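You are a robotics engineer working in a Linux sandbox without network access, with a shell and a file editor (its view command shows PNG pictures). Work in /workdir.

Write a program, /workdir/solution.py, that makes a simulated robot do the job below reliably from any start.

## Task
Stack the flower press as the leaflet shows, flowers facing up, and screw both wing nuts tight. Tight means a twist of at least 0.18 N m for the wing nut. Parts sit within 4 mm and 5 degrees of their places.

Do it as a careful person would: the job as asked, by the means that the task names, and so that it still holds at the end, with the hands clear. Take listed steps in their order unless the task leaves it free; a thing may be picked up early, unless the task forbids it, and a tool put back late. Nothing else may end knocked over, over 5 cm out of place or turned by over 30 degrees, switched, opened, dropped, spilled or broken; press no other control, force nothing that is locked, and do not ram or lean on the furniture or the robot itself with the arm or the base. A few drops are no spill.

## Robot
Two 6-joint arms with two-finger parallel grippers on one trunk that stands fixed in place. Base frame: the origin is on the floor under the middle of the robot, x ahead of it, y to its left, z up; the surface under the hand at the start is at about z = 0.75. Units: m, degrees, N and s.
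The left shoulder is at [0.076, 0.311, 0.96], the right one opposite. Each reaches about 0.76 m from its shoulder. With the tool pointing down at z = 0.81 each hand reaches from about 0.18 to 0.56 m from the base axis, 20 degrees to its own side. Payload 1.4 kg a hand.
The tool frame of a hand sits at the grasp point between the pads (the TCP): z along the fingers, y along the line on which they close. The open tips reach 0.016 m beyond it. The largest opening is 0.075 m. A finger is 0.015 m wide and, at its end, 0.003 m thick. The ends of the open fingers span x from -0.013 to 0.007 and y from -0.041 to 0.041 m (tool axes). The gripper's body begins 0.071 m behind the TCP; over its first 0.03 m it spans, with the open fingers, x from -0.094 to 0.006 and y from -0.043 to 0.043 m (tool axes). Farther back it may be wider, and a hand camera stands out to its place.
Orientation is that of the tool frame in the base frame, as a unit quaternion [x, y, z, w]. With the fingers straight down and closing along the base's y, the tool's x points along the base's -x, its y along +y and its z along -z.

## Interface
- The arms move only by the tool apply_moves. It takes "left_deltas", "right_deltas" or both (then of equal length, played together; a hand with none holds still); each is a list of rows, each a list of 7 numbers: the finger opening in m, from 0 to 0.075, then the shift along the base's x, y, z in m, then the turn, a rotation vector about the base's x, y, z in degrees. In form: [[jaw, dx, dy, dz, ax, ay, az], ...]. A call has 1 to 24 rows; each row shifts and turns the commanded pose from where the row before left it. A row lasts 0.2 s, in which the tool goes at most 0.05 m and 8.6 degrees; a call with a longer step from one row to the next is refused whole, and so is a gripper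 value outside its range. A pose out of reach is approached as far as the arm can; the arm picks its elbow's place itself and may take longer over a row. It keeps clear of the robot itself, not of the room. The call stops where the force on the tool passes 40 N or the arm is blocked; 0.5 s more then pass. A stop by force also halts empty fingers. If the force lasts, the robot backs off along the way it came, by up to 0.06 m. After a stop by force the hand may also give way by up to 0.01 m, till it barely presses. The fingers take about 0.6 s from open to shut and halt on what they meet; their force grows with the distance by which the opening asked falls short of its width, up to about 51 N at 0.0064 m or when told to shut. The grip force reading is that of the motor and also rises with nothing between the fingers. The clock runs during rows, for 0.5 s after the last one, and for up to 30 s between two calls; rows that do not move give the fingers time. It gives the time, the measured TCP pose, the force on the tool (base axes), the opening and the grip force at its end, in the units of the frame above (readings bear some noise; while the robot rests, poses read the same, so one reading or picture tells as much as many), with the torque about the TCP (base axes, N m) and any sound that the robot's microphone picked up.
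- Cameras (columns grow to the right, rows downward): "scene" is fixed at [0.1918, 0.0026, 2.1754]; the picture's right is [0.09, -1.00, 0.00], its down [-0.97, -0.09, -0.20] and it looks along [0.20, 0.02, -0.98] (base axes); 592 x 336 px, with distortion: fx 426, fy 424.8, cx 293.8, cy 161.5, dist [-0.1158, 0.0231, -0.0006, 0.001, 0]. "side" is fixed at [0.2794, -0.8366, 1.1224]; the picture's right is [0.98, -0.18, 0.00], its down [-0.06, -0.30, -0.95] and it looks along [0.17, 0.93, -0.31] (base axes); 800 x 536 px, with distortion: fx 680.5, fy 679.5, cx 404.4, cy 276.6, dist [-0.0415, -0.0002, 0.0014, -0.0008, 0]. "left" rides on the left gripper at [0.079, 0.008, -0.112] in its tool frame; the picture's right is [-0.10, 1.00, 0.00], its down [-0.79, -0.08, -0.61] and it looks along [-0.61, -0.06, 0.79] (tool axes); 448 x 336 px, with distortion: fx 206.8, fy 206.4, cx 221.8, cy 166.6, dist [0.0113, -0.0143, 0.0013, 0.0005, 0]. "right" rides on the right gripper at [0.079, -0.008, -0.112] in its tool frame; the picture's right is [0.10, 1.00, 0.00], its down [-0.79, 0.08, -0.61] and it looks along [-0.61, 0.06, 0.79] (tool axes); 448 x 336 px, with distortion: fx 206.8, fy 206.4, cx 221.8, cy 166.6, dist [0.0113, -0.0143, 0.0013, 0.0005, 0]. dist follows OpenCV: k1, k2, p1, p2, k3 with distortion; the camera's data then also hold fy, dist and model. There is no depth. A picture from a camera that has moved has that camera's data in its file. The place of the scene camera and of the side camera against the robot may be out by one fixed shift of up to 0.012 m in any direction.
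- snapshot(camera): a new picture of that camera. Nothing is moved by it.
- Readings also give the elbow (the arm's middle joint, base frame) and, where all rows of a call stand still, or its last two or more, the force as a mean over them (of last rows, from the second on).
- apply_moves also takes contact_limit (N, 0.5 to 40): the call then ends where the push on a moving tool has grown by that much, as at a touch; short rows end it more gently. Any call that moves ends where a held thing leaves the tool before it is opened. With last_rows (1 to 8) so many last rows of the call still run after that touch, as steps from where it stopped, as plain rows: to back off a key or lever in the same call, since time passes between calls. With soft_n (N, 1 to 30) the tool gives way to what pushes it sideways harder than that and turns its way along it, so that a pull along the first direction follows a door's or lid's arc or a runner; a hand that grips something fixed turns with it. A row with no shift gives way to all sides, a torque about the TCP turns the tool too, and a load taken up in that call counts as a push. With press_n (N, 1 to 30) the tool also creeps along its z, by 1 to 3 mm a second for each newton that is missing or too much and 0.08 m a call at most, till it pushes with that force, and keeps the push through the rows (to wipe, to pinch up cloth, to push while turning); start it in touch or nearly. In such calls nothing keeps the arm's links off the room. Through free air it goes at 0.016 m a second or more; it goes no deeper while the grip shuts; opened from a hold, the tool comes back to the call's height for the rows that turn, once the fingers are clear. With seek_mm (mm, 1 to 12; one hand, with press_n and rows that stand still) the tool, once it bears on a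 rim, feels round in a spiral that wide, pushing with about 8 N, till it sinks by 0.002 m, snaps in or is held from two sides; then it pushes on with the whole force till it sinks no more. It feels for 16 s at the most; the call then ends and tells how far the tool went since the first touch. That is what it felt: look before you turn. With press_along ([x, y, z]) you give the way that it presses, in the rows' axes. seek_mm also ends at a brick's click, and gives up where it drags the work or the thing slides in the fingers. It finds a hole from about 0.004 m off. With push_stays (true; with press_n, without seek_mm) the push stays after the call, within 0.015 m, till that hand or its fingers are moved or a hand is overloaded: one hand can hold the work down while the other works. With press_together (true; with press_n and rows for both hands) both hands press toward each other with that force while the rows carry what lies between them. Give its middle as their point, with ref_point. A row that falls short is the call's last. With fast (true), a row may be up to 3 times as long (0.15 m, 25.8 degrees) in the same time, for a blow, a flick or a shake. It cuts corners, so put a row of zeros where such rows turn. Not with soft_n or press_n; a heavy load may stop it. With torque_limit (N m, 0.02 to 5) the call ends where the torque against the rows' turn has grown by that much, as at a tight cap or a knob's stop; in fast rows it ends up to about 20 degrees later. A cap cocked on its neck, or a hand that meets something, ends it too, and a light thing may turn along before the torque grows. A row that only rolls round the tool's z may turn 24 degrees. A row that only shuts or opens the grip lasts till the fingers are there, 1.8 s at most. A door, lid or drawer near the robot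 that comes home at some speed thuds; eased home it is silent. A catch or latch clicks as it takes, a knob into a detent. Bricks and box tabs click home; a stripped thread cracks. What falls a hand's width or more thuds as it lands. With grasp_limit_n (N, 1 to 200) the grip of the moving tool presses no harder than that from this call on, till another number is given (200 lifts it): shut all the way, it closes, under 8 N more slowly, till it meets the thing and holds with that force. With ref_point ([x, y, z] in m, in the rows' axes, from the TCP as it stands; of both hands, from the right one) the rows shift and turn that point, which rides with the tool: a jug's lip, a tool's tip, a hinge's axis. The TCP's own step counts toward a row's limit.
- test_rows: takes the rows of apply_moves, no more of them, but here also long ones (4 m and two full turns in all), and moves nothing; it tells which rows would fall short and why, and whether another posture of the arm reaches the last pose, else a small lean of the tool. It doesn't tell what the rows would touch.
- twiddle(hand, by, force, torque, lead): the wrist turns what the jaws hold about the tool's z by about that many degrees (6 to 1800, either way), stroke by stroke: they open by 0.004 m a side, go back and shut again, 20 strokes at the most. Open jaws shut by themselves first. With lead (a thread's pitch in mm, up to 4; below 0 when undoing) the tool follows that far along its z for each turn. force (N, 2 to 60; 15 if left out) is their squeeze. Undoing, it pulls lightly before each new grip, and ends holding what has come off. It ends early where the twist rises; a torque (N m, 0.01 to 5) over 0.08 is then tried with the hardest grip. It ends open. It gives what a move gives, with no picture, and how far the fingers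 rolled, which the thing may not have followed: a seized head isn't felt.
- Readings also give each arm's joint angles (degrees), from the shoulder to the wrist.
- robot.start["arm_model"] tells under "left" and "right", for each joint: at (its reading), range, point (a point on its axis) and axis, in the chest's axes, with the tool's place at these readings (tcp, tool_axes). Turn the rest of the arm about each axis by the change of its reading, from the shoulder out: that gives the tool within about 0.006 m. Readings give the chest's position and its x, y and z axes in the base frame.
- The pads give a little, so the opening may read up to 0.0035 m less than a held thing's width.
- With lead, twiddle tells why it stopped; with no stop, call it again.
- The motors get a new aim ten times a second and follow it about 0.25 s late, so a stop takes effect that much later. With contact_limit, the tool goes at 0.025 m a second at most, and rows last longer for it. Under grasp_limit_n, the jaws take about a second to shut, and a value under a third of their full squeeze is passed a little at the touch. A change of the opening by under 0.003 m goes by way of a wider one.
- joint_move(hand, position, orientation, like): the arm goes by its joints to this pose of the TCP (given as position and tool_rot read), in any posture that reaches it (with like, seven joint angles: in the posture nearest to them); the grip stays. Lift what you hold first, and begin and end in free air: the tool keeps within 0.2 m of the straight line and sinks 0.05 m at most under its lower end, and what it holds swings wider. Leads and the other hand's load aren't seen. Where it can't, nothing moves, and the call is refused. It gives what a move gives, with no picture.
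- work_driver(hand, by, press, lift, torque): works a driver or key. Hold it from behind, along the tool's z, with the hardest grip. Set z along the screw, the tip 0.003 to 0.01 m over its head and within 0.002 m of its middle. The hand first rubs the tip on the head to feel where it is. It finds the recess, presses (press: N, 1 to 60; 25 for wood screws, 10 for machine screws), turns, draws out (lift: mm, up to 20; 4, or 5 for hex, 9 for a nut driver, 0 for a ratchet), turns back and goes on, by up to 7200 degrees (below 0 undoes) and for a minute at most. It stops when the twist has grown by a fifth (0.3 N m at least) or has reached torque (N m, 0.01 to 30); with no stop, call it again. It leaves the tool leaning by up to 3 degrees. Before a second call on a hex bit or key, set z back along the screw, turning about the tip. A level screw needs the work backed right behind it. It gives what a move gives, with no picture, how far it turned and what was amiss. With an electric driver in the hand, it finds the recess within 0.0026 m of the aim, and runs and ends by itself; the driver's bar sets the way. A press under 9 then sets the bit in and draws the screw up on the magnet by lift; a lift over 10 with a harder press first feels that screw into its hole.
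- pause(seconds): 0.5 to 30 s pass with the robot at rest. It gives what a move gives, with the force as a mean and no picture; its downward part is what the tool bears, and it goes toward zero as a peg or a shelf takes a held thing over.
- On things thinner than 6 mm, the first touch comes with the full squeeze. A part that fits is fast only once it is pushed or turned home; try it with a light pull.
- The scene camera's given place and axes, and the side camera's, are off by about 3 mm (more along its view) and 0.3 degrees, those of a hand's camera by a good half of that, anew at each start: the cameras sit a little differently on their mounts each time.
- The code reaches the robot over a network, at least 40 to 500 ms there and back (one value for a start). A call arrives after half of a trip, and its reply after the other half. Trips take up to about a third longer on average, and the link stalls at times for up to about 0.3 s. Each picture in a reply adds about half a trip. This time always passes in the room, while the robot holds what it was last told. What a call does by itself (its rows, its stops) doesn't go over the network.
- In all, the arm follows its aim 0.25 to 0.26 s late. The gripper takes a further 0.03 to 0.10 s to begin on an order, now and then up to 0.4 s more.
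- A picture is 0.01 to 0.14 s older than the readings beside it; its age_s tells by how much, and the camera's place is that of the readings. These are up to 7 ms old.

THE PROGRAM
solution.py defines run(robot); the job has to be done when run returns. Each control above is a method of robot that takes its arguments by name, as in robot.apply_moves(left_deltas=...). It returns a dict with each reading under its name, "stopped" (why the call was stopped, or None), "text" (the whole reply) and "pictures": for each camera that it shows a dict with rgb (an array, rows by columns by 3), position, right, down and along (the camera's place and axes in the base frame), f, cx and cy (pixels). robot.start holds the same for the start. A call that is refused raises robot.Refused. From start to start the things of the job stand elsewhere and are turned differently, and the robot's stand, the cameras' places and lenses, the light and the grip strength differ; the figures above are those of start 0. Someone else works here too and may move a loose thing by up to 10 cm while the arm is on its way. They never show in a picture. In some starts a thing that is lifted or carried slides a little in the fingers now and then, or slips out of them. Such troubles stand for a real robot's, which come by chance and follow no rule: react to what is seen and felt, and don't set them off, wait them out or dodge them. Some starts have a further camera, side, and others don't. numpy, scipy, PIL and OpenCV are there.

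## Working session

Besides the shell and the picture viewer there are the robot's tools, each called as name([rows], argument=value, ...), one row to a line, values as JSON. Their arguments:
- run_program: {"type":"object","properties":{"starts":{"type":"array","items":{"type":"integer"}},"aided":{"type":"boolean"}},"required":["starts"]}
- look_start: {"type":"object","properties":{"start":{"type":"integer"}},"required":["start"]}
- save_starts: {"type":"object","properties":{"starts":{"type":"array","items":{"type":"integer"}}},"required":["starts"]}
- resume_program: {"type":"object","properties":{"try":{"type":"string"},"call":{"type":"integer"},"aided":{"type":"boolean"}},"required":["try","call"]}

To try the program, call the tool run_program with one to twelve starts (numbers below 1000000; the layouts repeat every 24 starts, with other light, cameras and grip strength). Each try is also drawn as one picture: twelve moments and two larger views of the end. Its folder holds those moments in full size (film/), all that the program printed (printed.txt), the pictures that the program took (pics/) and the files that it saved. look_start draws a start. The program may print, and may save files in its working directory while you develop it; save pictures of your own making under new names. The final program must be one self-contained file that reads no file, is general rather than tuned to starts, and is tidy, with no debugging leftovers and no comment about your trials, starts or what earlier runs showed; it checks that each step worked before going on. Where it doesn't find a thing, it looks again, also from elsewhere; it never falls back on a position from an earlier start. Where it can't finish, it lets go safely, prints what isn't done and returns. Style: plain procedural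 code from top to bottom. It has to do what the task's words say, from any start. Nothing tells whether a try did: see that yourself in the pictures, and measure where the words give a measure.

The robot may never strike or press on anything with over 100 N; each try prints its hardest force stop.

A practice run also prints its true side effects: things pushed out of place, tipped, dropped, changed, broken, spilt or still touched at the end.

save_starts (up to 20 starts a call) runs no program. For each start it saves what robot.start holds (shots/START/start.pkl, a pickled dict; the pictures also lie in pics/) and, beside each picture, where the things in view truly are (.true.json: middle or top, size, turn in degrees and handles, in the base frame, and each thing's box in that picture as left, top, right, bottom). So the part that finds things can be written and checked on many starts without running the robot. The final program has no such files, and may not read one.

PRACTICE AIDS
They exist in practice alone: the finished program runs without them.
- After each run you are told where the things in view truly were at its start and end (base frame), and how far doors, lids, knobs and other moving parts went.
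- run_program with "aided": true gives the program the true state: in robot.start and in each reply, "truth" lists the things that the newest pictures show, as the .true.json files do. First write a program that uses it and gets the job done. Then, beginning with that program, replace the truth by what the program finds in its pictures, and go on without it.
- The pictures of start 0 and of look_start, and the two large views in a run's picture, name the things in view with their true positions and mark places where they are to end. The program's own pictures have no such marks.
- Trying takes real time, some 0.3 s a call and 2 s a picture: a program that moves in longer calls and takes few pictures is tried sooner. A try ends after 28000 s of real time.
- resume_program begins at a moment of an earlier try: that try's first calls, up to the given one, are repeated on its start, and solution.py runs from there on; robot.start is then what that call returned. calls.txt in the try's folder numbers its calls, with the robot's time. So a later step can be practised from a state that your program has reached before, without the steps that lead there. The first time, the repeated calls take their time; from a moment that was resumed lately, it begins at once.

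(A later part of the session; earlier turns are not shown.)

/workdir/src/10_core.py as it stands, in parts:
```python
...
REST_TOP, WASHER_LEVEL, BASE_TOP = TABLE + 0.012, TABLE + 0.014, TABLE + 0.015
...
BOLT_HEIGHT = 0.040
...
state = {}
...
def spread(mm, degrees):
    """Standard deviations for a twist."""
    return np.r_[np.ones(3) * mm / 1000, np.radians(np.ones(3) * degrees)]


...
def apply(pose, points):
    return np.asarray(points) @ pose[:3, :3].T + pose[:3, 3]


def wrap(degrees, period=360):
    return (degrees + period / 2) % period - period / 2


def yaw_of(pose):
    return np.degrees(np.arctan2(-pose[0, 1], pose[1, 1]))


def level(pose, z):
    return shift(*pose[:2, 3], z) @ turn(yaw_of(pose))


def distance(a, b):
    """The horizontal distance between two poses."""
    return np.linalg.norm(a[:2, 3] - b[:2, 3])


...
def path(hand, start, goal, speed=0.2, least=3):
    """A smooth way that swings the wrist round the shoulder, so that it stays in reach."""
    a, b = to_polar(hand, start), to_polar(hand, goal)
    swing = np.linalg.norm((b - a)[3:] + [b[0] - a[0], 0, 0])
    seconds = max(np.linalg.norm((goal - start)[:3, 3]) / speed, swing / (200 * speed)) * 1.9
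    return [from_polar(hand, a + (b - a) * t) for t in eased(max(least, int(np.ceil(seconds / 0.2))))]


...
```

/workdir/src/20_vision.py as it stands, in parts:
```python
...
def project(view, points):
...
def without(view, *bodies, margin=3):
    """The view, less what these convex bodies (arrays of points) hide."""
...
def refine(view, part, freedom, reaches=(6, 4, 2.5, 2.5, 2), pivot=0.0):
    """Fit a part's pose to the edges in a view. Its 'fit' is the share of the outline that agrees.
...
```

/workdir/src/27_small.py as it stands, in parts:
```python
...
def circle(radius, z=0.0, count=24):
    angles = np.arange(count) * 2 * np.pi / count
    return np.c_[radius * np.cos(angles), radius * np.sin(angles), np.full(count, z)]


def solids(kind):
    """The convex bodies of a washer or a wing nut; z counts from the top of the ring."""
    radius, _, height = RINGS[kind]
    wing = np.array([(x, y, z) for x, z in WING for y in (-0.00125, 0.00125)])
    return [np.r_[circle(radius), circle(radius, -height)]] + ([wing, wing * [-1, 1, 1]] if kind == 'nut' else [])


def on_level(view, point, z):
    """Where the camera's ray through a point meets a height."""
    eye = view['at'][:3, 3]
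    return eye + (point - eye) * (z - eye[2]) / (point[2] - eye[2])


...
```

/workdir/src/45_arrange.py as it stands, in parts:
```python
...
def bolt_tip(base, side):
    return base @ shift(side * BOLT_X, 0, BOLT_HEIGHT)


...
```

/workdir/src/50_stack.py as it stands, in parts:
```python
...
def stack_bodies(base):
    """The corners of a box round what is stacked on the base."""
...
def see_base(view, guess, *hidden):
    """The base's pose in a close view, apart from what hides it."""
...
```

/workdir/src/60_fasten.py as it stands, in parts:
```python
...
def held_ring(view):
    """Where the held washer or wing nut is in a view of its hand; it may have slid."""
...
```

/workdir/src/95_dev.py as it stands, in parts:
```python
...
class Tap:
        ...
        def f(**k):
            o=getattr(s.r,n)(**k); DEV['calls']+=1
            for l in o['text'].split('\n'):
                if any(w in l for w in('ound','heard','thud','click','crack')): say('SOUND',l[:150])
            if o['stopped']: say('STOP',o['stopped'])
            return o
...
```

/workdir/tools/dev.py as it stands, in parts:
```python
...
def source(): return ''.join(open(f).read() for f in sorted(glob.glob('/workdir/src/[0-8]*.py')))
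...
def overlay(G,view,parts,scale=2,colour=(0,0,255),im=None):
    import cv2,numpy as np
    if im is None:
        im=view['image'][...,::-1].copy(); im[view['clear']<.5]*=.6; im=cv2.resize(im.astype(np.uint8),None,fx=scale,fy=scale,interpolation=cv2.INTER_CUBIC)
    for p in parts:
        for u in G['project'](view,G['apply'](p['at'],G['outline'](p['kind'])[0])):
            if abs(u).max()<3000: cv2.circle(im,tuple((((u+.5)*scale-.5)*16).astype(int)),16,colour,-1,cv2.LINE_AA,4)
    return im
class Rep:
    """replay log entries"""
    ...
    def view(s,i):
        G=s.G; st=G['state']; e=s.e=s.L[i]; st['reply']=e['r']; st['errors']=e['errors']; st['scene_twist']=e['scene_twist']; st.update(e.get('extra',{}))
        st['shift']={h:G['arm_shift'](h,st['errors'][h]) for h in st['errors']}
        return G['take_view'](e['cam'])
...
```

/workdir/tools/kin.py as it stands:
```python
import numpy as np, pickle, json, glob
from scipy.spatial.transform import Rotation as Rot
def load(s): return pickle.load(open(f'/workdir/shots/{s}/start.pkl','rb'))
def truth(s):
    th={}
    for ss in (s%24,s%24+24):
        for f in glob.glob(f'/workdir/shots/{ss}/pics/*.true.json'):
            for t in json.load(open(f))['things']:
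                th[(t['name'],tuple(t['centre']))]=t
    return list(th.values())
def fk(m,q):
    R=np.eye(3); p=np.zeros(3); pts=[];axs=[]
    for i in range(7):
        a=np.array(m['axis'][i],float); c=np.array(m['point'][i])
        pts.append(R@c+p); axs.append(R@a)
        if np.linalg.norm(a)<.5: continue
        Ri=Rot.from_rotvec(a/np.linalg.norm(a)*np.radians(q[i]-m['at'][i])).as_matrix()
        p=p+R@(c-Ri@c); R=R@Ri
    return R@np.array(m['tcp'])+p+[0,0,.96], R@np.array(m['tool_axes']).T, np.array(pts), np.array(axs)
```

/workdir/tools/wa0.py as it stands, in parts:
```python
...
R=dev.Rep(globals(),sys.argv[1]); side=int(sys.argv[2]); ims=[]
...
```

```bash
cd /workdir && cat src/60_fasten.py src/65_screw.py src/80_run.py src/95_dev.py probes/hooks.py probes/full.py tools/build.sh tools/ed.py tools/dev.py
```

```text
# ---------------------------------------------------------------- handling washers and wing nuts

def nut_at(view, point, reach):
    """The wing nut that stands on the table near a point, or None."""
    nut = nut_near(brass(view), shift(*point[:2], TABLE + RINGS['nut'][2]), reach)
    return nut if nut['fit'] > 0.76 else None


def washer_at(view, point, reach):
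    """The washer near the ray through a point, or None. Its size tells whether it lies on its rest or lower."""
    heights = [TABLE + 0.001, TABLE + 0.005, WASHER_LEVEL]
    if depth_inside(base_part(), point) > -0.005:
        heights = [BASE_TOP + 0.001, BASE_TOP + stack_height() + 0.001]
    rings = [ring_near(view, 'washer', shift(*on_level(view, point, z)), reach) for z in heights]
    washer = max(rings, key=lambda ring: ring['fit'])
    return washer if washer['fit'] > 0.8 else None


def rest_direction(view, washer):
    """The yaw from a washer along its rest, which is reddish."""
    red, _, blue = np.moveaxis(np.log(view['image'] + 8), -1, 0)
    inside = [(x, y, 0) for x in np.linspace(-0.015, 0.067, 12) for y in (-0.014, 0.014)]
    outside = [(x, y, 0) for x in np.linspace(-0.015, 0.067, 12) for y in (-0.024, 0.024)]
    frames = [level(washer['at'], TABLE + 0.005) @ turn(yaw) for yaw in range(0, 360, 4)]
    inner, outer = (sample(red - blue, project(view, np.array([apply(frame, points) for frame in frames])))
                    for points in (inside, outside))
    return 4 * (np.minimum(inner, 0.6).mean(1) - 0.5 * np.minimum(outer, 0.6).mean(1)).argmax()


def small_at(hand, part, reach):
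    view = take_view(hand)
    found = (nut_at if part['kind'] == 'nut' else washer_at)(view, part['at'][:3, 3], reach)
    if found and part['kind'] == 'washer':
        found['at'] = found['at'] @ turn(rest_direction(view, found) + 90)
    return found


def look_for(kind, count):
    """Sweep the table with the hands' cameras until so many loose washers or wing nuts are seen."""
    found, finder = [], find_nuts if kind == 'nut' else find_washers
    plane = shift(0.52, 0, TABLE + 0.008 if kind == 'nut' else WASHER_LEVEL)
    for (azimuth, radius, pitch), hand in itertools.product(SWEEP, SIDE):
        park(PARTNER[hand])
        point = shoulder(hand) * [1, 1, 0] + turn(azimuth * SIDE[hand])[:3, 0] * radius + [0, 0, TABLE]
        travel(hand, viewpoint(hand, point, 0, pitch, 0.27), height=0.88, jaw=OPEN)
        for part in sorted(finder(take_view(hand), plane, (0.66, 1.2)), key=lambda part: -part['fit']):
            taken = [other['at'] for other in found] + [bolt_tip(state['base'], side) for side in (1, -1)]
            if part['fit'] < 0.8 or min(distance(part['at'], pose) for pose in taken) < 0.025:
                continue
            if radius_of(hand, part['at']) > radius_of(PARTNER[hand], part['at']) + 0.1:
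                continue
            travel(hand, viewpoint(hand, part['at'][:3, 3], 0, 10 + 100 * max(radius_of(hand, part['at']) - 0.5, 0), 0.19),
                   height=0.88)
            part = small_at(hand, part, 0.015)
            if part and min(distance(part['at'], pose) for pose in taken) > 0.015:
                found.append(part)
            if len(found) == count:
                return found
    return found


def pinch(kind, heading, pitch):
    """The tool pose, in the frame of a washer or wing nut, that has its ring between the fingertips."""
    below = 0.0045 - 0.003 * np.sin(np.radians(pitch)) if kind == 'nut' else 0.0
    return shift(z=-below) @ hang(heading, pitch) @ shift(x=0.001, z=0.004 - TIP)


def pinch_scores(hand, part, pitch, sways):
    """The grips of one pitch on a small part, and how good each is."""
    grips = np.array([pinch(part['kind'], end + sway, pitch) for end in (0, 180) for sway in sways])
    poses = part['at'] @ grips
    clear = clear_of_press(poses) & clear_of_press(poses, FINGER_BALLS)
    return grips, comfort(hand, poses, 0.02) - 0.25 * np.abs(np.tile(sways, 2)) - 1000 * ~clear


def held_ring(view):
    """Where the held washer or wing nut is in a view of its hand; it may have slid."""
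    held = state['held']
    if not 0.004 < width_of(view['camera']):
        raise Trouble(f"the {held['kind']} slipped out of the fingers")
    whole = {**view, 'clear': np.ones_like(view['clear'])}
    ring = ring_near(whole, held['kind'], view['tool'] @ held['at'], 0.004)
    if ring['fit'] < 0.45:
        raise Trouble(f"the {held['kind']} is not seen in the fingers")
    held['at'] = inverse(view['tool']) @ ring['at']
    return ring['at']


def pick_small(hand, part, grip):
    kind = part['kind']
    opening, widths = (0.028, (0.009, 0.016)) if kind == 'nut' else (0.034, (0.015, 0.022))
    travel(hand, raised(hand, part['at'] @ grip, 0.045), jaw=opening)
    seen_now = small_at(hand, part, 0.012)
    if not seen_now:
        raise Trouble(f'the {kind} is not where it was seen')
    part['at'][:3, 3] = seen_now['at'][:3, 3]
    close_on(hand, part['at'] @ grip, opening, widths)
    state['held'] = {'kind': kind, 'hand': hand, 'from': part['at'], 'grip': tool_at(hand),
                     'at': inverse(tool_at(hand)) @ part['at']}
    state['held']['at'][1, 3] = 0
    rise(hand, 0.05)


def see_tip(view, side):
    """The tip of a bolt, told by the edges of the board round it."""
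    tip = bolt_tip(state['base'], side)
    view = without(view, *(apply(bolt_tip(state['base'], end), np.r_[circle(0.014, -0.01), circle(0.02, 0.01)])
                           for end in (1, -1)))
    board = {'kind': 'board', 'at': state['base'] @ state['top']}
    fit = refine(view, board, spread([4, 4, 2], [0.7, 0.7, 1.5]), pivot=side * BOLT_X)
    for widen in (1, 2):
        if not sound(fit, 0.7):
            correction = search(view, [board], tip, spread([6 * widen, 6 * widen, 1], [0.3, 0.3, 4 * widen]), True)
            fit = refine(view, {**board, 'at': correction @ board['at']}, spread([3, 3, 2], [0.7, 0.7, 1.5]),
                         pivot=side * BOLT_X)
    if not sound(fit, 0.55):
        raise Trouble('the press is not where it was seen')
    seen_tip = bolt_tip(fit['at'] @ inverse(state['top']), side)
    seen_tip[:3, 3] = on_level(view, seen_tip[:3, 3], tip[2, 3])
    state['base'] = level(seen_tip @ shift(-side * BOLT_X), BASE_TOP)
    return seen_tip[:3, 3]


def onto_bolt(hand, side, heading):
    """Bring the held washer or wing nut down over a bolt, with the hand at this heading."""
    held = state['held']
    below = 0.001 if held['kind'] == 'washer' else RINGS['nut'][2]

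    def gap_now():
        view = take_view(hand)
        return apply(held_ring(view), (0, 0, -below)) - see_tip(view, side)

    tool = turn(heading - yaw_of(held['grip'])) @ held['grip']
    tool[:3, 3] += bolt_tip(state['base'], side)[:3, 3] + [0, 0, below + 0.022] - (tool @ held['at'])[:3, 3]
    travel(hand, tool, speed=0.15)

    # A touch on the tip beside the hole tells how low the ring hangs.
    beside = 0.005 * turn(heading)[:3, 0]
    for height in (0.009, -0.005):
        peck(hand, shift(*beside - gap_now() + [0, 0, height]) @ aim_of(hand), 0.016)
    view = take_view(hand)
    ring = held_ring(view)
    ring[:3, 3] = on_level(view, ring[:3, 3], BASE_TOP + BOLT_HEIGHT + below)
    held['at'] = inverse(view['tool']) @ ring
    rise(hand, 0.02)
    find_bolt(hand, gap_now, 0.001, 0.007, 0.003 if held['kind'] == 'washer' else 0.0013)


def put_on_washer(side):
    found = look_for('washer', 1)
    if not found:
        raise Trouble('no washer is to be seen')
    washer, tip, options = found[0], bolt_tip(state['base'], side), []
    for hand, pitch in itertools.product(SIDE, (0, 8, 16, 24, 32)):
        grips, scores = pinch_scores(hand, washer, pitch, (0, 12, -12, 24, -24))
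        headings = azimuth_of(hand, tip) + np.arange(-90, 91, 10)
        places = np.array([shift(*tip[:3, 3]) @ pinch('washer', heading, pitch) for heading in headings])
        there = comfort(hand, places, 0.03) - 0.03 * np.abs(wrap(headings - yaw_of(tip) - 90 - 90 * side))
        options.append((scores.max() + there.max() - 0.5 * pitch, hand, grips[scores.argmax()], headings[there.argmax()]))
    score, hand, grip, heading = max(options, key=lambda option: option[0])
    if score < -100:
        raise Trouble('the washer is out of reach')
    park(PARTNER[hand])
    pick_small(hand, washer, grip)
    onto_bolt(hand, side, heading)
    let_go(hand, 0.034)
    view = take_view(hand)
    seat = shift(*see_tip(view, side)[:2], BASE_TOP + stack_height() + 0.001)
    if ring_near(view, 'washer', seat, 0.002)['fit'] < 0.4:
        raise Trouble('the washer does not lie round the bolt')


# ---------------------------------------------------------------- screwing on the wing nuts

def plan_strokes(side):
    """The hand that turns the nut on a bolt, its pitch, and the heading in the middle of its strokes."""
    tip, options = bolt_tip(state['base'], side), []
    for hand, pitch in itertools.product(SIDE, range(0, 31, 5)):
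        middle = azimuth_of(hand, tip)
        poses = np.array([shift(*tip[:3, 3]) @ pinch('nut', middle + sway, pitch) for sway in range(-95, 96, 19)])
        options.append((comfort(hand, poses, 0.02).min() - 0.8 * pitch - 20 * radius_of(hand, tip), hand, pitch, middle))
    score, hand, pitch, middle = max(options)
    if score < -100:
        raise Trouble('the bolt is out of reach')
    return hand, pitch, middle


def fetch_nut(nut, turner, pitch):
    """Move a wing nut to where the hand that is to turn it can take it at its pitch."""
    bare = bare_table(survey()[0]) & ~footprint(base_part(), 0.02)
    room = cv2.distanceTransform(bare.astype(np.uint8), cv2.DIST_L2, 3)[::5, ::5] * MAP_STEP
    spots, room = map_grid()[::5, ::5][room > 0.03] + [0, 0, RINGS['nut'][2]], room[room > 0.03]
    options = []
    for hand, lean in itertools.product(SIDE, (0, 10, 20, 30, 36, 42)):
        grips, scores = pinch_scores(hand, nut, lean, range(-90, 90, 15))
        options.append((scores.max() - 0.3 * lean - 3 * (hand != turner), hand, lean, grips[scores.argmax()]))
    score, hand, lean, grip = max(options, key=lambda option: option[0])
    if score < -100:
        hand = min(SIDE, key=lambda hand: radius_of(hand, nut['at']))
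        drag(hand, nut, 0.08 * (shoulder(hand)[:2] - nut['at'][:2, 3]) / radius_of(hand, nut['at']))
        return

    def straight_out(hand, lean):
        return np.array([shift(*spot) @ pinch('nut', azimuth_of(hand, shift(*spot)), lean) for spot in spots])

    places, again = straight_out(hand, lean), straight_out(turner, pitch)
    scores = (comfort(hand, places, 0.03) + comfort(turner, again, 0.03) + 300 * np.minimum(room, 0.05)
              - 1000 * ~(clear_of_press(places) & clear_of_press(places, FINGER_BALLS) & clear_of_press(again)))
    if not len(scores) or scores.max() < -100:
        raise Trouble('there is no free place for the wing nut')
    pick_small(hand, nut, grip)
    put_down(hand, places[scores.argmax()] @ state['held']['at'])


def about(point, degrees):
    return shift(*point[:2]) @ turn(degrees) @ shift(*-point[:2])


def stroke(hand, side, until, step, torque):
    """Turn the held nut clockwise, pressing on it, up to a heading. True if the torque ended the stroke."""
    axis, start = bolt_tip(state['base'], side)[:3, 3], aim_of(hand)
    angle = wrap(yaw_of(start) - until - 100) + 100
    poses = [about(axis, -a) @ start for a in np.linspace(0, angle, int(angle / step) + 2)[1:]]
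    return follow(hand, poses, torque_limit=torque) is not None


def regrip(hand, side, heading, pitch, height):
    """Let go of the nut on its bolt, swing back and take it again, with its boss at a height."""
    def grip_pose(heading, lift):
        return shift(*bolt_tip(state['base'], side)[:2, 3], height + 0.003 + lift) @ pinch('nut', heading, pitch)

    move(hand, shift(z=0.002) @ tool_at(hand), speed=0.05)
    set_jaw(hand, 0.052)
    now = yaw_of(tool_at(hand))
    follow(hand, [grip_pose(now + angle, 0.01) for angle in np.linspace(0, wrap(heading - now - 100) + 100, 24)])
    see_tip(take_view(hand), side)
    close_on(hand, grip_pose(heading, 0), 0.03, (0.009, 0.016))
    move(hand, shift(z=-0.014) @ aim_of(hand), speed=0.05)


def put_on_nut(side):
    hand, pitch, middle = plan_strokes(side)
    for _ in range(5):
        found = look_for('nut', 1)
        if not found:
            raise Trouble('no wing nut is to be seen')
        grips, scores = pinch_scores(hand, found[0], pitch, (0, 8, -8, 16, -16))
        if scores.max() > -100:
            break
        fetch_nut(found[0], hand, pitch)
    else:
        raise Trouble('the wing nut is out of reach')
    park(PARTNER[hand])
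    pick_small(hand, found[0], grips[scores.argmax()])
    onto_bolt(hand, side, middle + 90)
    height = (tool_at(hand) @ state['held']['at'])[2, 3]
    move(hand, shift(z=-0.008) @ aim_of(hand), speed=0.05)
    for count in range(1, 18):
        if stroke(hand, side, middle - 90, 8, 0.1):
            break
        regrip(hand, side, middle + 90, pitch, max(height - 0.0005 * count, BASE_TOP + stack_height() + 0.01))
    else:
        raise Trouble('the wing nut does not run down the bolt')
    return hand, side, middle, pitch


# ---------------------------------------------------------------- the job

def find_base():
    _, parts = survey()
    bases = [part for part in parts if part['kind'] == 'base']
    if not bases:
        raise Trouble('the base is not to be seen')
    state['base'] = level(bases[0]['at'], BASE_TOP)


def get_ready():
    find_edges(survey()[0])
    find_base()
    calibrate(*survey())
    find_base()
    state['nuts'] = [nut['at'] for nut in look_for('nut', 2)]


def free_the_blotters():
    for _ in range(4):
        scene, parts = survey()
        board = next((part for part in parts if part['kind'] == 'board'), None)
        if not board:
            raise Trouble('the board is not to be seen')
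        if sum(part['kind'] in BLOTTERS and not part['covered'] for part in parts) == 3:
            return
        bare = bare_table(scene)
        goal, _ = choose_work_place(bare | footprint(base_part(), 0.012))
        clear_board(board, bare & ~footprint({'kind': 'base', 'at': goal}, 0.02))
    raise Trouble('the blotters are not all to be seen')


def place_base():
    find_base()
    goal, cost = choose_work_place(bare_table(survey()[0]) | footprint(base_part(), 0.012))
    if work_costs(state['base'][None])[0] > cost + 3:
        carry_base(goal)


def recover():
    """Lay down what is held, and take both hands up and away."""
    held = state['held']
    for hand in SIDE:
        state['command'][hand] = reading_of(hand)
        if held and held['hand'] == hand and held['kind'] != 'base' and width_of(hand) > 0.004:
            rise(hand, 0.05)
            put_down(hand, held['from'])
        elif tool_at(hand)[2, 3] < 0.85:
            let_go(hand, min(width_of(hand) + 0.014, OPEN))
    state['held'] = None


def run(robot):
    begin(robot)
    steps = [('calibrating', get_ready), ('clearing the blotters', free_the_blotters), ('placing the base', place_base)]
    steps += [(f'stacking the {kind}', stack_part, kind) for kind in LEAFLET_ORDER]
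    steps += [('putting on a washer', put_on_washer, side) for side in (-1, 1)]
    steps += [('screwing on a wing nut', put_on_nut, side) for side in (-1, 1)]
    for number, (name, step, *arguments) in enumerate(steps):
        for _ in range(5):
            try:
                step(*arguments)
                break
            except (Trouble, robot.Refused) as trouble:
                print(f'While {name}: {trouble}')
                recover()
        else:
            print('Not done:', ', '.join(name for name, *_ in steps[number:]))
            return
# ---- development hooks
import pickle, sys, time
sys.path.insert(0,'/workdir/tools')
from dev import kind_of
LOG=[]; DEV={'calls':0}
def say(*a): print('[%d %.0fs]'%(DEV['calls'],state['reply']['t']),*a,flush=True)
def mm(x): return (np.asarray(x)*1000).round(1).tolist()
def tw(x): return mm(x[:3])+np.degrees(x[3:]).round(2).tolist()
class Tap:
    def __init__(s,robot): s.r=robot; s.start=robot.start; s.Refused=robot.Refused
    def snapshot(s,camera):
        o=s.r.snapshot(camera=camera); DEV['calls']+=1; DEV['truth']=o.get('truth')
        LOG.append(dict(cam=camera,pic=o['pictures'][camera],truth=o.get('truth'),call=DEV['calls'],tag=sys._getframe(2).f_code.co_name,
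                        r={k:v for k,v in state['reply'].items() if k not in('pictures','text','arm_model')},errors=dict(state['errors']),scene_twist=state['scene_twist'],extra=__import__('copy').deepcopy({k:state.get(k) for k in('base','watched','held','stack','wall','near_edge','nuts','top')})))
        return o
    def __getattr__(s,n):
        def f(**k):
            o=getattr(s.r,n)(**k); DEV['calls']+=1
            for l in o['text'].split('\n'):
                if any(w in l for w in('ound','heard','thud','click','crack')): say('SOUND',l[:150])
            if o['stopped']: say('STOP',o['stopped'])
            return o
        return f
def save_log(): pickle.dump(dict(log=LOG,mount=state['mount']),open('log.pkl','wb'))
def checkpoint(name):
    move('left',aim_of('left'))
    pickle.dump(({k:v for k,v in state.items() if k not in('robot','reply')},DEV['calls']),open('ck_%s.pkl'%name,'wb')); say('checkpoint',name)
def restore(robot,path):
    s,DEV['calls']=pickle.load(open(path,'rb')); state.update(s,robot=Tap(robot),reply=robot.start)
def true_things(kind): return [t for t in DEV['truth'] or [] if kind_of(t)==kind]
def vs_truth(part):
    T=true_things(part['kind'])
    if not T: return None
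    t=min(T,key=lambda t:np.linalg.norm(part['at'][:2,3]-t['centre'][:2])); z=.765 if part['kind']=='base' else t['centre'][2]+t['size'][2]/2
    return mm(part['at'][:3,3]-[*t['centre'][:2],z])+[round(wrap(yaw_of(part['at'])-t['yaw'],180),1)]
def show_parts(parts): say([(p['kind'],int(p['covered'])) for p in parts])
_la=look_at
def look_at(hand,part,freedom,hidden=()):
    f=_la(hand,part,freedom,hidden); say('look',hand,part['kind'],f and ('%.2f'%f['fit'],tw(untwist(inverse(part['at'])@f['at'])))); return f
_hb=held_over_base
def held_over_base(hand):
    p=_hb(hand); say('own',mm(hole_gaps(state['held']['kind'],p)),'lag',mm((tool_at(hand)-aim_of(hand))[:3,3])); return p
_sf=seen_from_far_end
def seen_from_far_end(hand,kind,pose):
    p=_sf(hand,kind,pose); T=[t for t in true_things(kind) if np.linalg.norm(t['centre'][:2]-state['base'][:2,3])<.03]
    say('   far',mm(hole_gaps(kind,p)),T and max(T,key=lambda t:t['centre'][2])['foot_top_z']); return p
_pt=plan_transfer
def plan_transfer(hand,part):
    o=_pt(hand,part); say('plan',hand,part['kind'],'r %.3f score %.1f'%(radius_of(hand,part['at']),o[0]),to_polar(hand,part['at']@o[1])[3:].round()); return o
_dr=drag
def drag(hand,part,way): say('drag',part['kind'],mm(way)); _dr(hand,part,way)
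_hr=held_ring
def held_ring(view):
    r=_hr(view); DEV['ring']=r; return r
_rn=ring_near
def ring_near(view,kind,frame,reach):
    r=_rn(view,kind,frame,reach); DEV['rfit']=r['fit']; return r
_st=see_tip
def see_tip(view,side):
    t=_st(view,side); h=state['held']
    if h and 'ring' in DEV: say(' ring-tip',mm(DEV['ring'][:3,3]-t),'fit %.2f'%DEV['rfit'],'held',mm(h['at'][:3,3]),'lag',mm((tool_at(h['hand'])-aim_of(h['hand']))[:3,3]))
    return t
_sa=small_at
def small_at(hand,part,reach):
    f=_sa(hand,part,reach); say('small',hand,part['kind'],f and ('%.2f'%f['fit'],mm(f['at'][:3,3]),round(yaw_of(f['at'])),vs_truth(f))); return f
_ps=pick_small
def pick_small(hand,part,grip):
    say('pick',hand,to_polar(hand,part['at']@grip)[3:].round()); _ps(hand,part,grip); say('width',width_of(hand))
def truth_line(*kinds): return [(kind_of(t),t['centre'],t['yaw'],t['tilt']) for t in DEV['truth'] or [] if kind_of(t) in kinds]
_stroke=stroke
def stroke(hand,side,until,step,torque):
    z0=tool_at(hand)[2,3]; o=_stroke(hand,side,until,step,torque); r=state['reply']
    say('stroke',o,'z',mm([z0,tool_at(hand)[2,3]]),'yaw',round(yaw_of(tool_at(hand))-until,1),'M',r[hand+'_moment'],'F',r[hand+'_wrist_force'],'w',width_of(hand),'base',mm(state['base'][:2,3]),round(yaw_of(state['base']),1),[t for t in truth_line('nut') if t[1][2]>.79]); return o
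_pn=put_on_nut
def put_on_nut(side):
    hand,side,middle,pitch=_pn(side); checkpoint('n%d'%side)
    move(hand,shift(z=-.014)@aim_of(hand),speed=.05,settle=2)
    for i in range(40):
        if wrap(yaw_of(tool_at(hand))-middle)<-85: regrip(hand,side,yaw_of(tool_at(hand))+180,pitch,BASE_TOP+stack_height()+.01); say('regrip')
        axis=bolt_tip(state['base'],side)[:3,3]; follow(hand,[about(axis,-a)@aim_of(hand) for a in(2,4,4,4)]); r=state['reply']
        if i%3==0: take_view(hand)
        say('tight',round(yaw_of(tool_at(hand))-middle,1),'lag',round(yaw_of(tool_at(hand))-yaw_of(aim_of(hand)),2),'M',r[hand+'_moment'],'F',r[hand+'_wrist_force'],truth_line('nut','base') if i%3==0 else '')
        if abs(r[hand+'_moment'][2])>(.45 if side<0 else 1.5): break
    move(hand,tool_at(hand)); let_go(hand,.04)
def stepper(f):
    def g(*a):
        try: f(*a)
        except Trouble as t: say('TROUBLE',f.__name__,t); raise
        DEV['n']=DEV.get('n',0)+1; checkpoint('%02d'%DEV['n'])
    return g
get_ready,free_the_blotters,place_base,stack_part,put_on_washer=map(stepper,(get_ready,free_the_blotters,place_base,stack_part,put_on_washer))
_run=run
def run(robot):
    try: _run(Tap(robot))
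    finally: save_log()
#!/bin/bash
# build.sh probe [python line]: dev build with hooks; build.sh final: plain
cd /workdir
if [ "$1" = final ]; then cat src/[0-8]*.py > solution.py; else cat src/[0-8]*.py src/95_dev.py probes/hooks.py $1 > solution.py; echo "$2" >> solution.py; fi
python3 -m py_compile solution.py; wc -l solution.py
def sub(path,old,new,count=1):
    s=open(path).read(); assert old in s,(path,old); open(path,'w').write(s.replace(old,new,count))
def swap(path,name,new):
    """replace top-level def name by new text"""
    import re
    s=open(path).read(); m=re.search(r'^def %s\(.*?(?=^\S|\Z)'%name,s.replace('\ndef %s('%name,'\ndef %s('%name),re.S|re.M)
    a=s.index('def %s('%name) if s.startswith('def %s('%name) else s.index('\ndef %s('%name)+1
    m=re.search(r'^\S',s[a+1:][s[a+1:].index('\n'):],re.M); b=len(s) if not m else a+1+s[a+1:].index('\n')+m.start()
    open(path,'w').write(s[:a]+(new.strip('\n')+'\n\n\n' if new.strip() else '')+s[b:])
import sys,glob,time,pickle,json; sys.path.insert(0,'/workdir/tools')
import kin
def source(): return ''.join(open(f).read() for f in sorted(glob.glob('/workdir/src/[0-8]*.py')))
def kind_of(t):
    n=t['name']; return n.split()[0] if 'blotter' in n else 'rest' if n=='drying rest' else 'wrest' if n=='washer rest' else n.split()[-1]
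class Fake:
    class Refused(Exception): pass
    def __init__(s,start): s.start=start
    def snapshot(s,camera): return s.start
def overlay(G,view,parts,scale=2,colour=(0,0,255),im=None):
    import cv2,numpy as np
    if im is None:
        im=view['image'][...,::-1].copy(); im[view['clear']<.5]*=.6; im=cv2.resize(im.astype(np.uint8),None,fx=scale,fy=scale,interpolation=cv2.INTER_CUBIC)
    for p in parts:
        for u in G['project'](view,G['apply'](p['at'],G['outline'](p['kind'])[0])):
            if abs(u).max()<3000: cv2.circle(im,tuple((((u+.5)*scale-.5)*16).astype(int)),16,colour,-1,cv2.LINE_AA,4)
    return im
class Rep:
    """replay log entries"""
    def __init__(s,G,run):
        s.G=G; d=pickle.load(open(f'/workdir/runs/{run}/log.pkl','rb')); s.L=d['log']; s.start=kin.load(0); G['begin'](s); G['state']['mount']=d['mount']
    def view(s,i):
        G=s.G; st=G['state']; e=s.e=s.L[i]; st['reply']=e['r']; st['errors']=e['errors']; st['scene_twist']=e['scene_twist']; st.update(e.get('extra',{}))
        st['shift']={h:G['arm_shift'](h,st['errors'][h]) for h in st['errors']}
        return G['take_view'](e['cam'])
    def call(s,c): return s.view([i for i,e in enumerate(s.L) if e['call']==c][0])
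    def snapshot(s,camera): return {'pictures':{camera:s.e['pic']}}
```

```bash
cd /workdir && cat tools/wa0.py && cat > tools/wa1.py <<'E'
import sys; sys.path.insert(0,'/workdir/tools')
from dev import *
exec(source())
run=sys.argv[1]; R=Rep(globals(),run); ims=[]
want=[int(a) for a in sys.argv[2:]]
for i,e in enumerate(R.L):
    if e['tag'] not in('gap_now','onto_bolt','put_on_washer','regrip'): continue
    v=R.view(i); side=min((1,-1),key=lambda s:distance(bolt_tip(state['base'],s),v['tool']))
    try:
        hid=[]; ring=None
        if state['held']: ring=held_ring(v); hid=[apply(ring,b) for b in solids(state['held']['kind'])]
        b=see_base(v,level(state['base'],BASE_TOP),*hid)
    except Trouble as t: print(e['call'],t); continue
    tip=on_level(v,bolt_tip(b,side)[:3,3],BASE_TOP+BOLT_HEIGHT)
    print(e['call'],e['cam'],side,'hd',round(wrap(yaw_of(v['tool'])-yaw_of(b))),'z',round((b[2,3]-BASE_TOP)*1e3,1),'gap',ring is not None and ((ring[:3,3]-tip)*1e3).round(1),(tip*1e3).round(1))
    if e['call'] in want:
        s=5; im=overlay(globals(),v,[{'kind':'base','at':b}],s); c=project(v,tip)
        for u in project(v,apply(bolt_tip(b,side),np.r_[circle(.003,0,8),circle(.003,-.011,8)])): cv2.circle(im,tuple((((u+.5)*s-.5)*16).astype(int)),16,(0,255,0),-1,cv2.LINE_AA,4)
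        ims.append(cv2.getRectSubPix(im,(500,400),(float(c[0]*s),float(c[1]*s))))
while len(ims)%3: ims.append(ims[0]*0)
if ims: cv2.imwrite('view/a.png',np.vstack([np.hstack(ims[i:i+3]) for i in range(0,len(ims),3)]))
E
python3 tools/wa1.py 023_start7 583 597 625 655 692 697
```

```text
import pickle,numpy as np,sys,cv2
sys.path.insert(0,'tools'); import dev
exec(dev.source())
R=dev.Rep(globals(),sys.argv[1]); side=int(sys.argv[2]); ims=[]
for c in map(int,sys.argv[3:]):
    v=R.call(c); side=int(sys.argv[2]) if c>600 else -1
    w=without(v,*(apply(bolt_tip(state['base'],e),np.r_[circle(.014,-.01),circle(.02,.01)]) for e in(1,-1)))
    b={'kind':'board','at':state['base']@state['top']}; f=refine(w,b,spread([4,4,2],[.7,.7,1.5]),pivot=side*BOLT_X); print(c,round(f['fit'],2),f['sides'].round(2),(untwist(inverse(b['at'])@f['at'])*np.r_[[1000]*3,[57]*3]).round(1))
    im=dev.overlay(globals(),w,[f],scale=2); t=bolt_tip(f['at']@inverse(state['top']),side)
    for u in project(v,apply(t,circle(.002,0,8))): cv2.circle(im,tuple(((u+.5)*2-.5).round().astype(int)),1,(0,255,0),-1)
    ims.append(im[:480,150:750])
cv2.imwrite('view/a.png',np.vstack([np.hstack(ims[i:i+3]) for i in range(0,len(ims),3)]))
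583 right -1 hd 4 z -0.3 gap [-2.9  5.2 27.8] [ 473.  -106.7  805. ]
585 right -1 hd 5 z -0.2 gap [-1.7  4.9 11. ] [ 473.  -106.9  805. ]
587 right -1 hd 5 z 0.0 gap [-2.1  5.  -0.2] [ 473.3 -106.7  805. ]
589 right -1 hd 5 z 0.0 gap [-4.6  2.2  7.6] [ 472.7 -106.5  805. ]
591 right -1 hd 5 z 0.0 gap [ 0.8  1.9 14.7] [ 473.  -106.7  805. ]
593 right -1 hd 5 z -0.3 gap [0.  0.3 0.3] [ 473.1 -107.3  805. ]
595 right -1 hd 5 z 0.1 gap [-0.4 -1.   0.6] [ 472.4 -106.   805. ]
597 right -1 hd 5 z -0.3 gap [-0.4  0.6 -3. ] [ 473.2 -106.6  805. ]
600 right -1 hd 5 z 0.0 gap False [ 472.2 -106.4  805. ]
619 left 1 hd -175 z -0.1 gap [ 2.8  2.5 22.1] [413.6  54.6 805. ]
621 the base is not where it was seen
623 the base is not where it was seen
625 the base is not where it was seen
647 left 1 hd -176 z -0.2 gap [ 0.6 -5.7 32.1] [413.8  54.6 805. ]
649 left 1 hd -176 z 0.6 gap [-1.4 14.2 10.1] [419.1  37.  805. ]
651 left 1 hd -176 z 0.6 gap [-3.  12.7  0.1] [418.5  35.3 805. ]
653 the base is not where it was seen
655 left 1 hd -175 z 0.8 gap [-5.   9.7 16.1] [418.   37.4 805. ]
674 left 1 hd -176 z -0.2 gap [-4.5 -4.5 20.4] [413.9  54.4 805. ]
676 the base is not where it was seen
678 the base is not where it was seen
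680 the base is not where it was seen
682 left 1 hd -176 z -0.2 gap [ 2.1 -6.  17.6] [412.7  53.3 805. ]
684 left 1 hd -176 z -0.3 gap [-1.7 -1.9  0.8] [412.7  52.9 805. ]
686 the base is not where it was seen
688 left 1 hd -176 z -0.3 gap [-0.8 -1.9  0.7] [412.3  52.7 805. ]
690 left 1 hd -176 z -0.2 gap [ 0.2 -3.   0.7] [412.4  52.6 805. ]
692 the base is not where it was seen
694 left 1 hd -176 z -0.2 gap [ 0.2 -0.7 -2.2] [412.7  53.1 805. ]
697 left 1 hd -176 z -0.1 gap False [413.   52.5 805. ]
```

View /workdir/view/a.png

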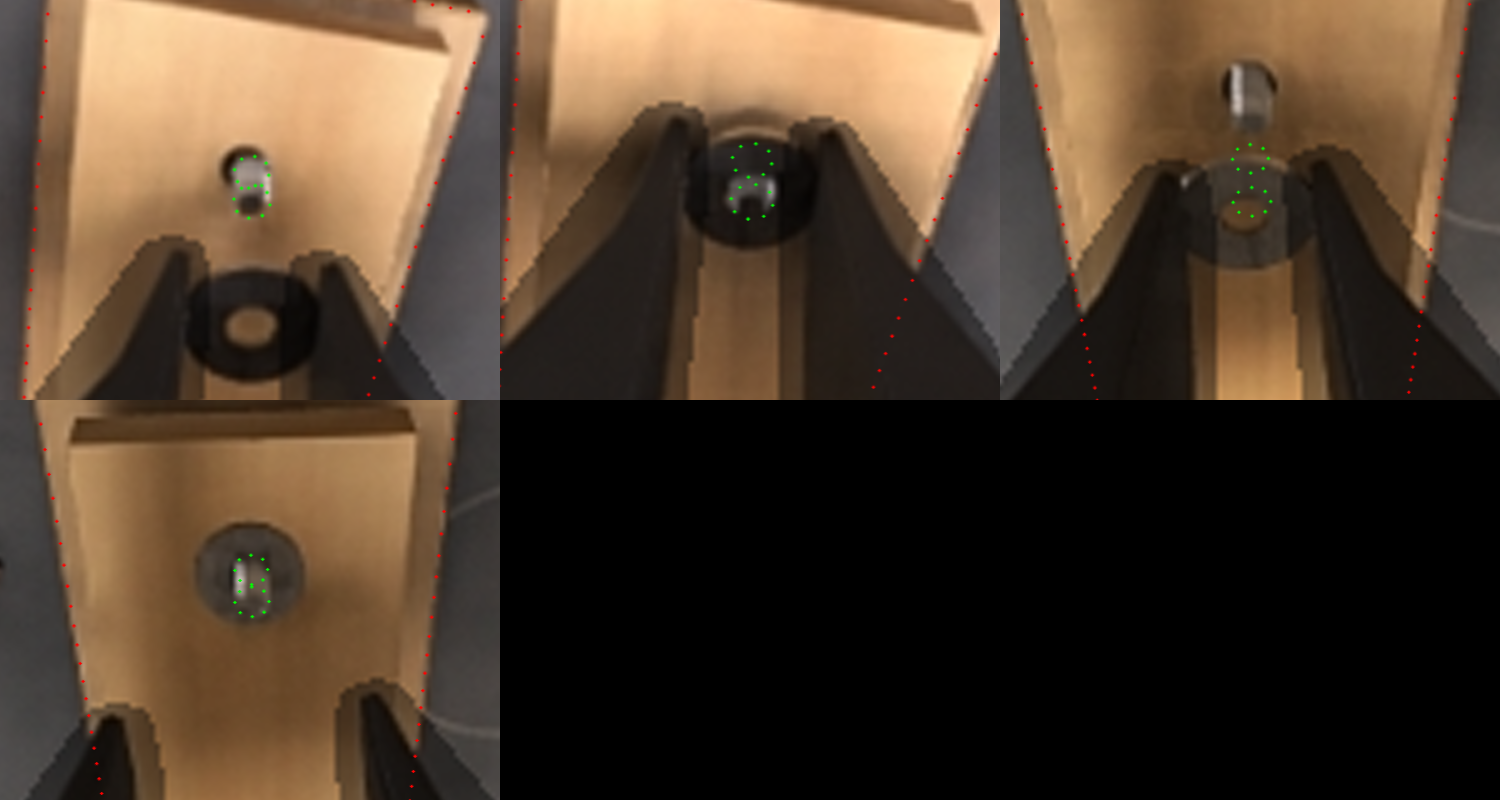

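```bash
cd /workdir && python3 - <<'E'
import re
s=open('tools/wa1.py').read()
s=s.replace("want=[","last=None; want=[").replace("    v=R.view(i); side","    v=R.view(i)\n    if last is not None: state['base']=last\n    side").replace("    tip=on_level","    last=b; tip=on_level")
s=s.replace("print(e['call'],e['cam']","f=refine(without(v,*hid,*stack_bodies(b),margin=2),{'kind':'base','at':b},spread([4,4,1.5],[.4,.4,1.5])); print(round(f['fit'],2),f['sides'].round(1),e['call'],e['cam']")
open('tools/wa1.py','w').write(s)
E
python3 tools/wa1.py 023_start7 | tail -22
```

```text
0.85 [nan nan nan  1. nan] 600 right -1 hd 5 z -0.2 gap False [ 472.4 -106.7  805. ]
0.3 [nan nan nan nan nan] 619 left 1 hd -175 z -0.2 gap [ 2.7  2.7 22.1] [413.7  54.3 805. ]
621 the base is not where it was seen
623 the base is not where it was seen
0.3 [nan nan nan nan nan] 625 left 1 hd -177 z 0.2 gap [-8.4 16.7  7.6] [419.8  34.8 805. ]
0.2 [nan nan nan nan nan] 647 left 1 hd -176 z 0.1 gap [-4.6  8.1 32.1] [419.   40.8 805. ]
0.3 [nan nan nan nan nan] 649 left 1 hd -176 z 0.5 gap [-1.4 14.2 10.1] [419.1  37.  805. ]
0.35 [nan nan nan nan nan] 651 left 1 hd -176 z 0.9 gap [-3.1 12.4  0.1] [418.6  35.5 805. ]
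0.3 [nan nan nan nan nan] 653 left 1 hd -175 z 0.6 gap [-7.  15.4  7.2] [419.3  36.3 805. ]
0.3 [nan nan nan nan nan] 655 left 1 hd -175 z 0.7 gap [-4.9  9.6 16.1] [417.8  37.6 805. ]
0.4 [nan nan  1. nan nan] 674 left 1 hd -174 z 0.3 gap [-10.3  10.3  20.4] [419.7  39.5 805. ]
0.3 [nan nan nan nan nan] 676 left 1 hd -176 z 1.5 gap [ 0.5 12.8 10.6] [418.3  37.6 805. ]
678 the base is not where it was seen
0.35 [nan nan nan nan nan] 680 left 1 hd -176 z 1.3 gap [-7.1 14.3  6.9] [418.7  36.4 805. ]
0.25 [nan nan nan nan nan] 682 left 1 hd -176 z 0.5 gap [-3.2  8.1 17.6] [418.   39.3 805. ]
684 the base is not where it was seen
686 the base is not where it was seen
688 the base is not where it was seen
690 the base is not where it was seen
0.3 [nan nan nan nan nan] 692 left 1 hd -175 z 1.6 gap [-7.2 14.1  1. ] [418.6  36.1 805. ]
694 the base is not where it was seen
0.2 [nan nan nan nan nan] 697 left 1 hd -177 z -0.2 gap False [417.8  39.9 805. ]
```

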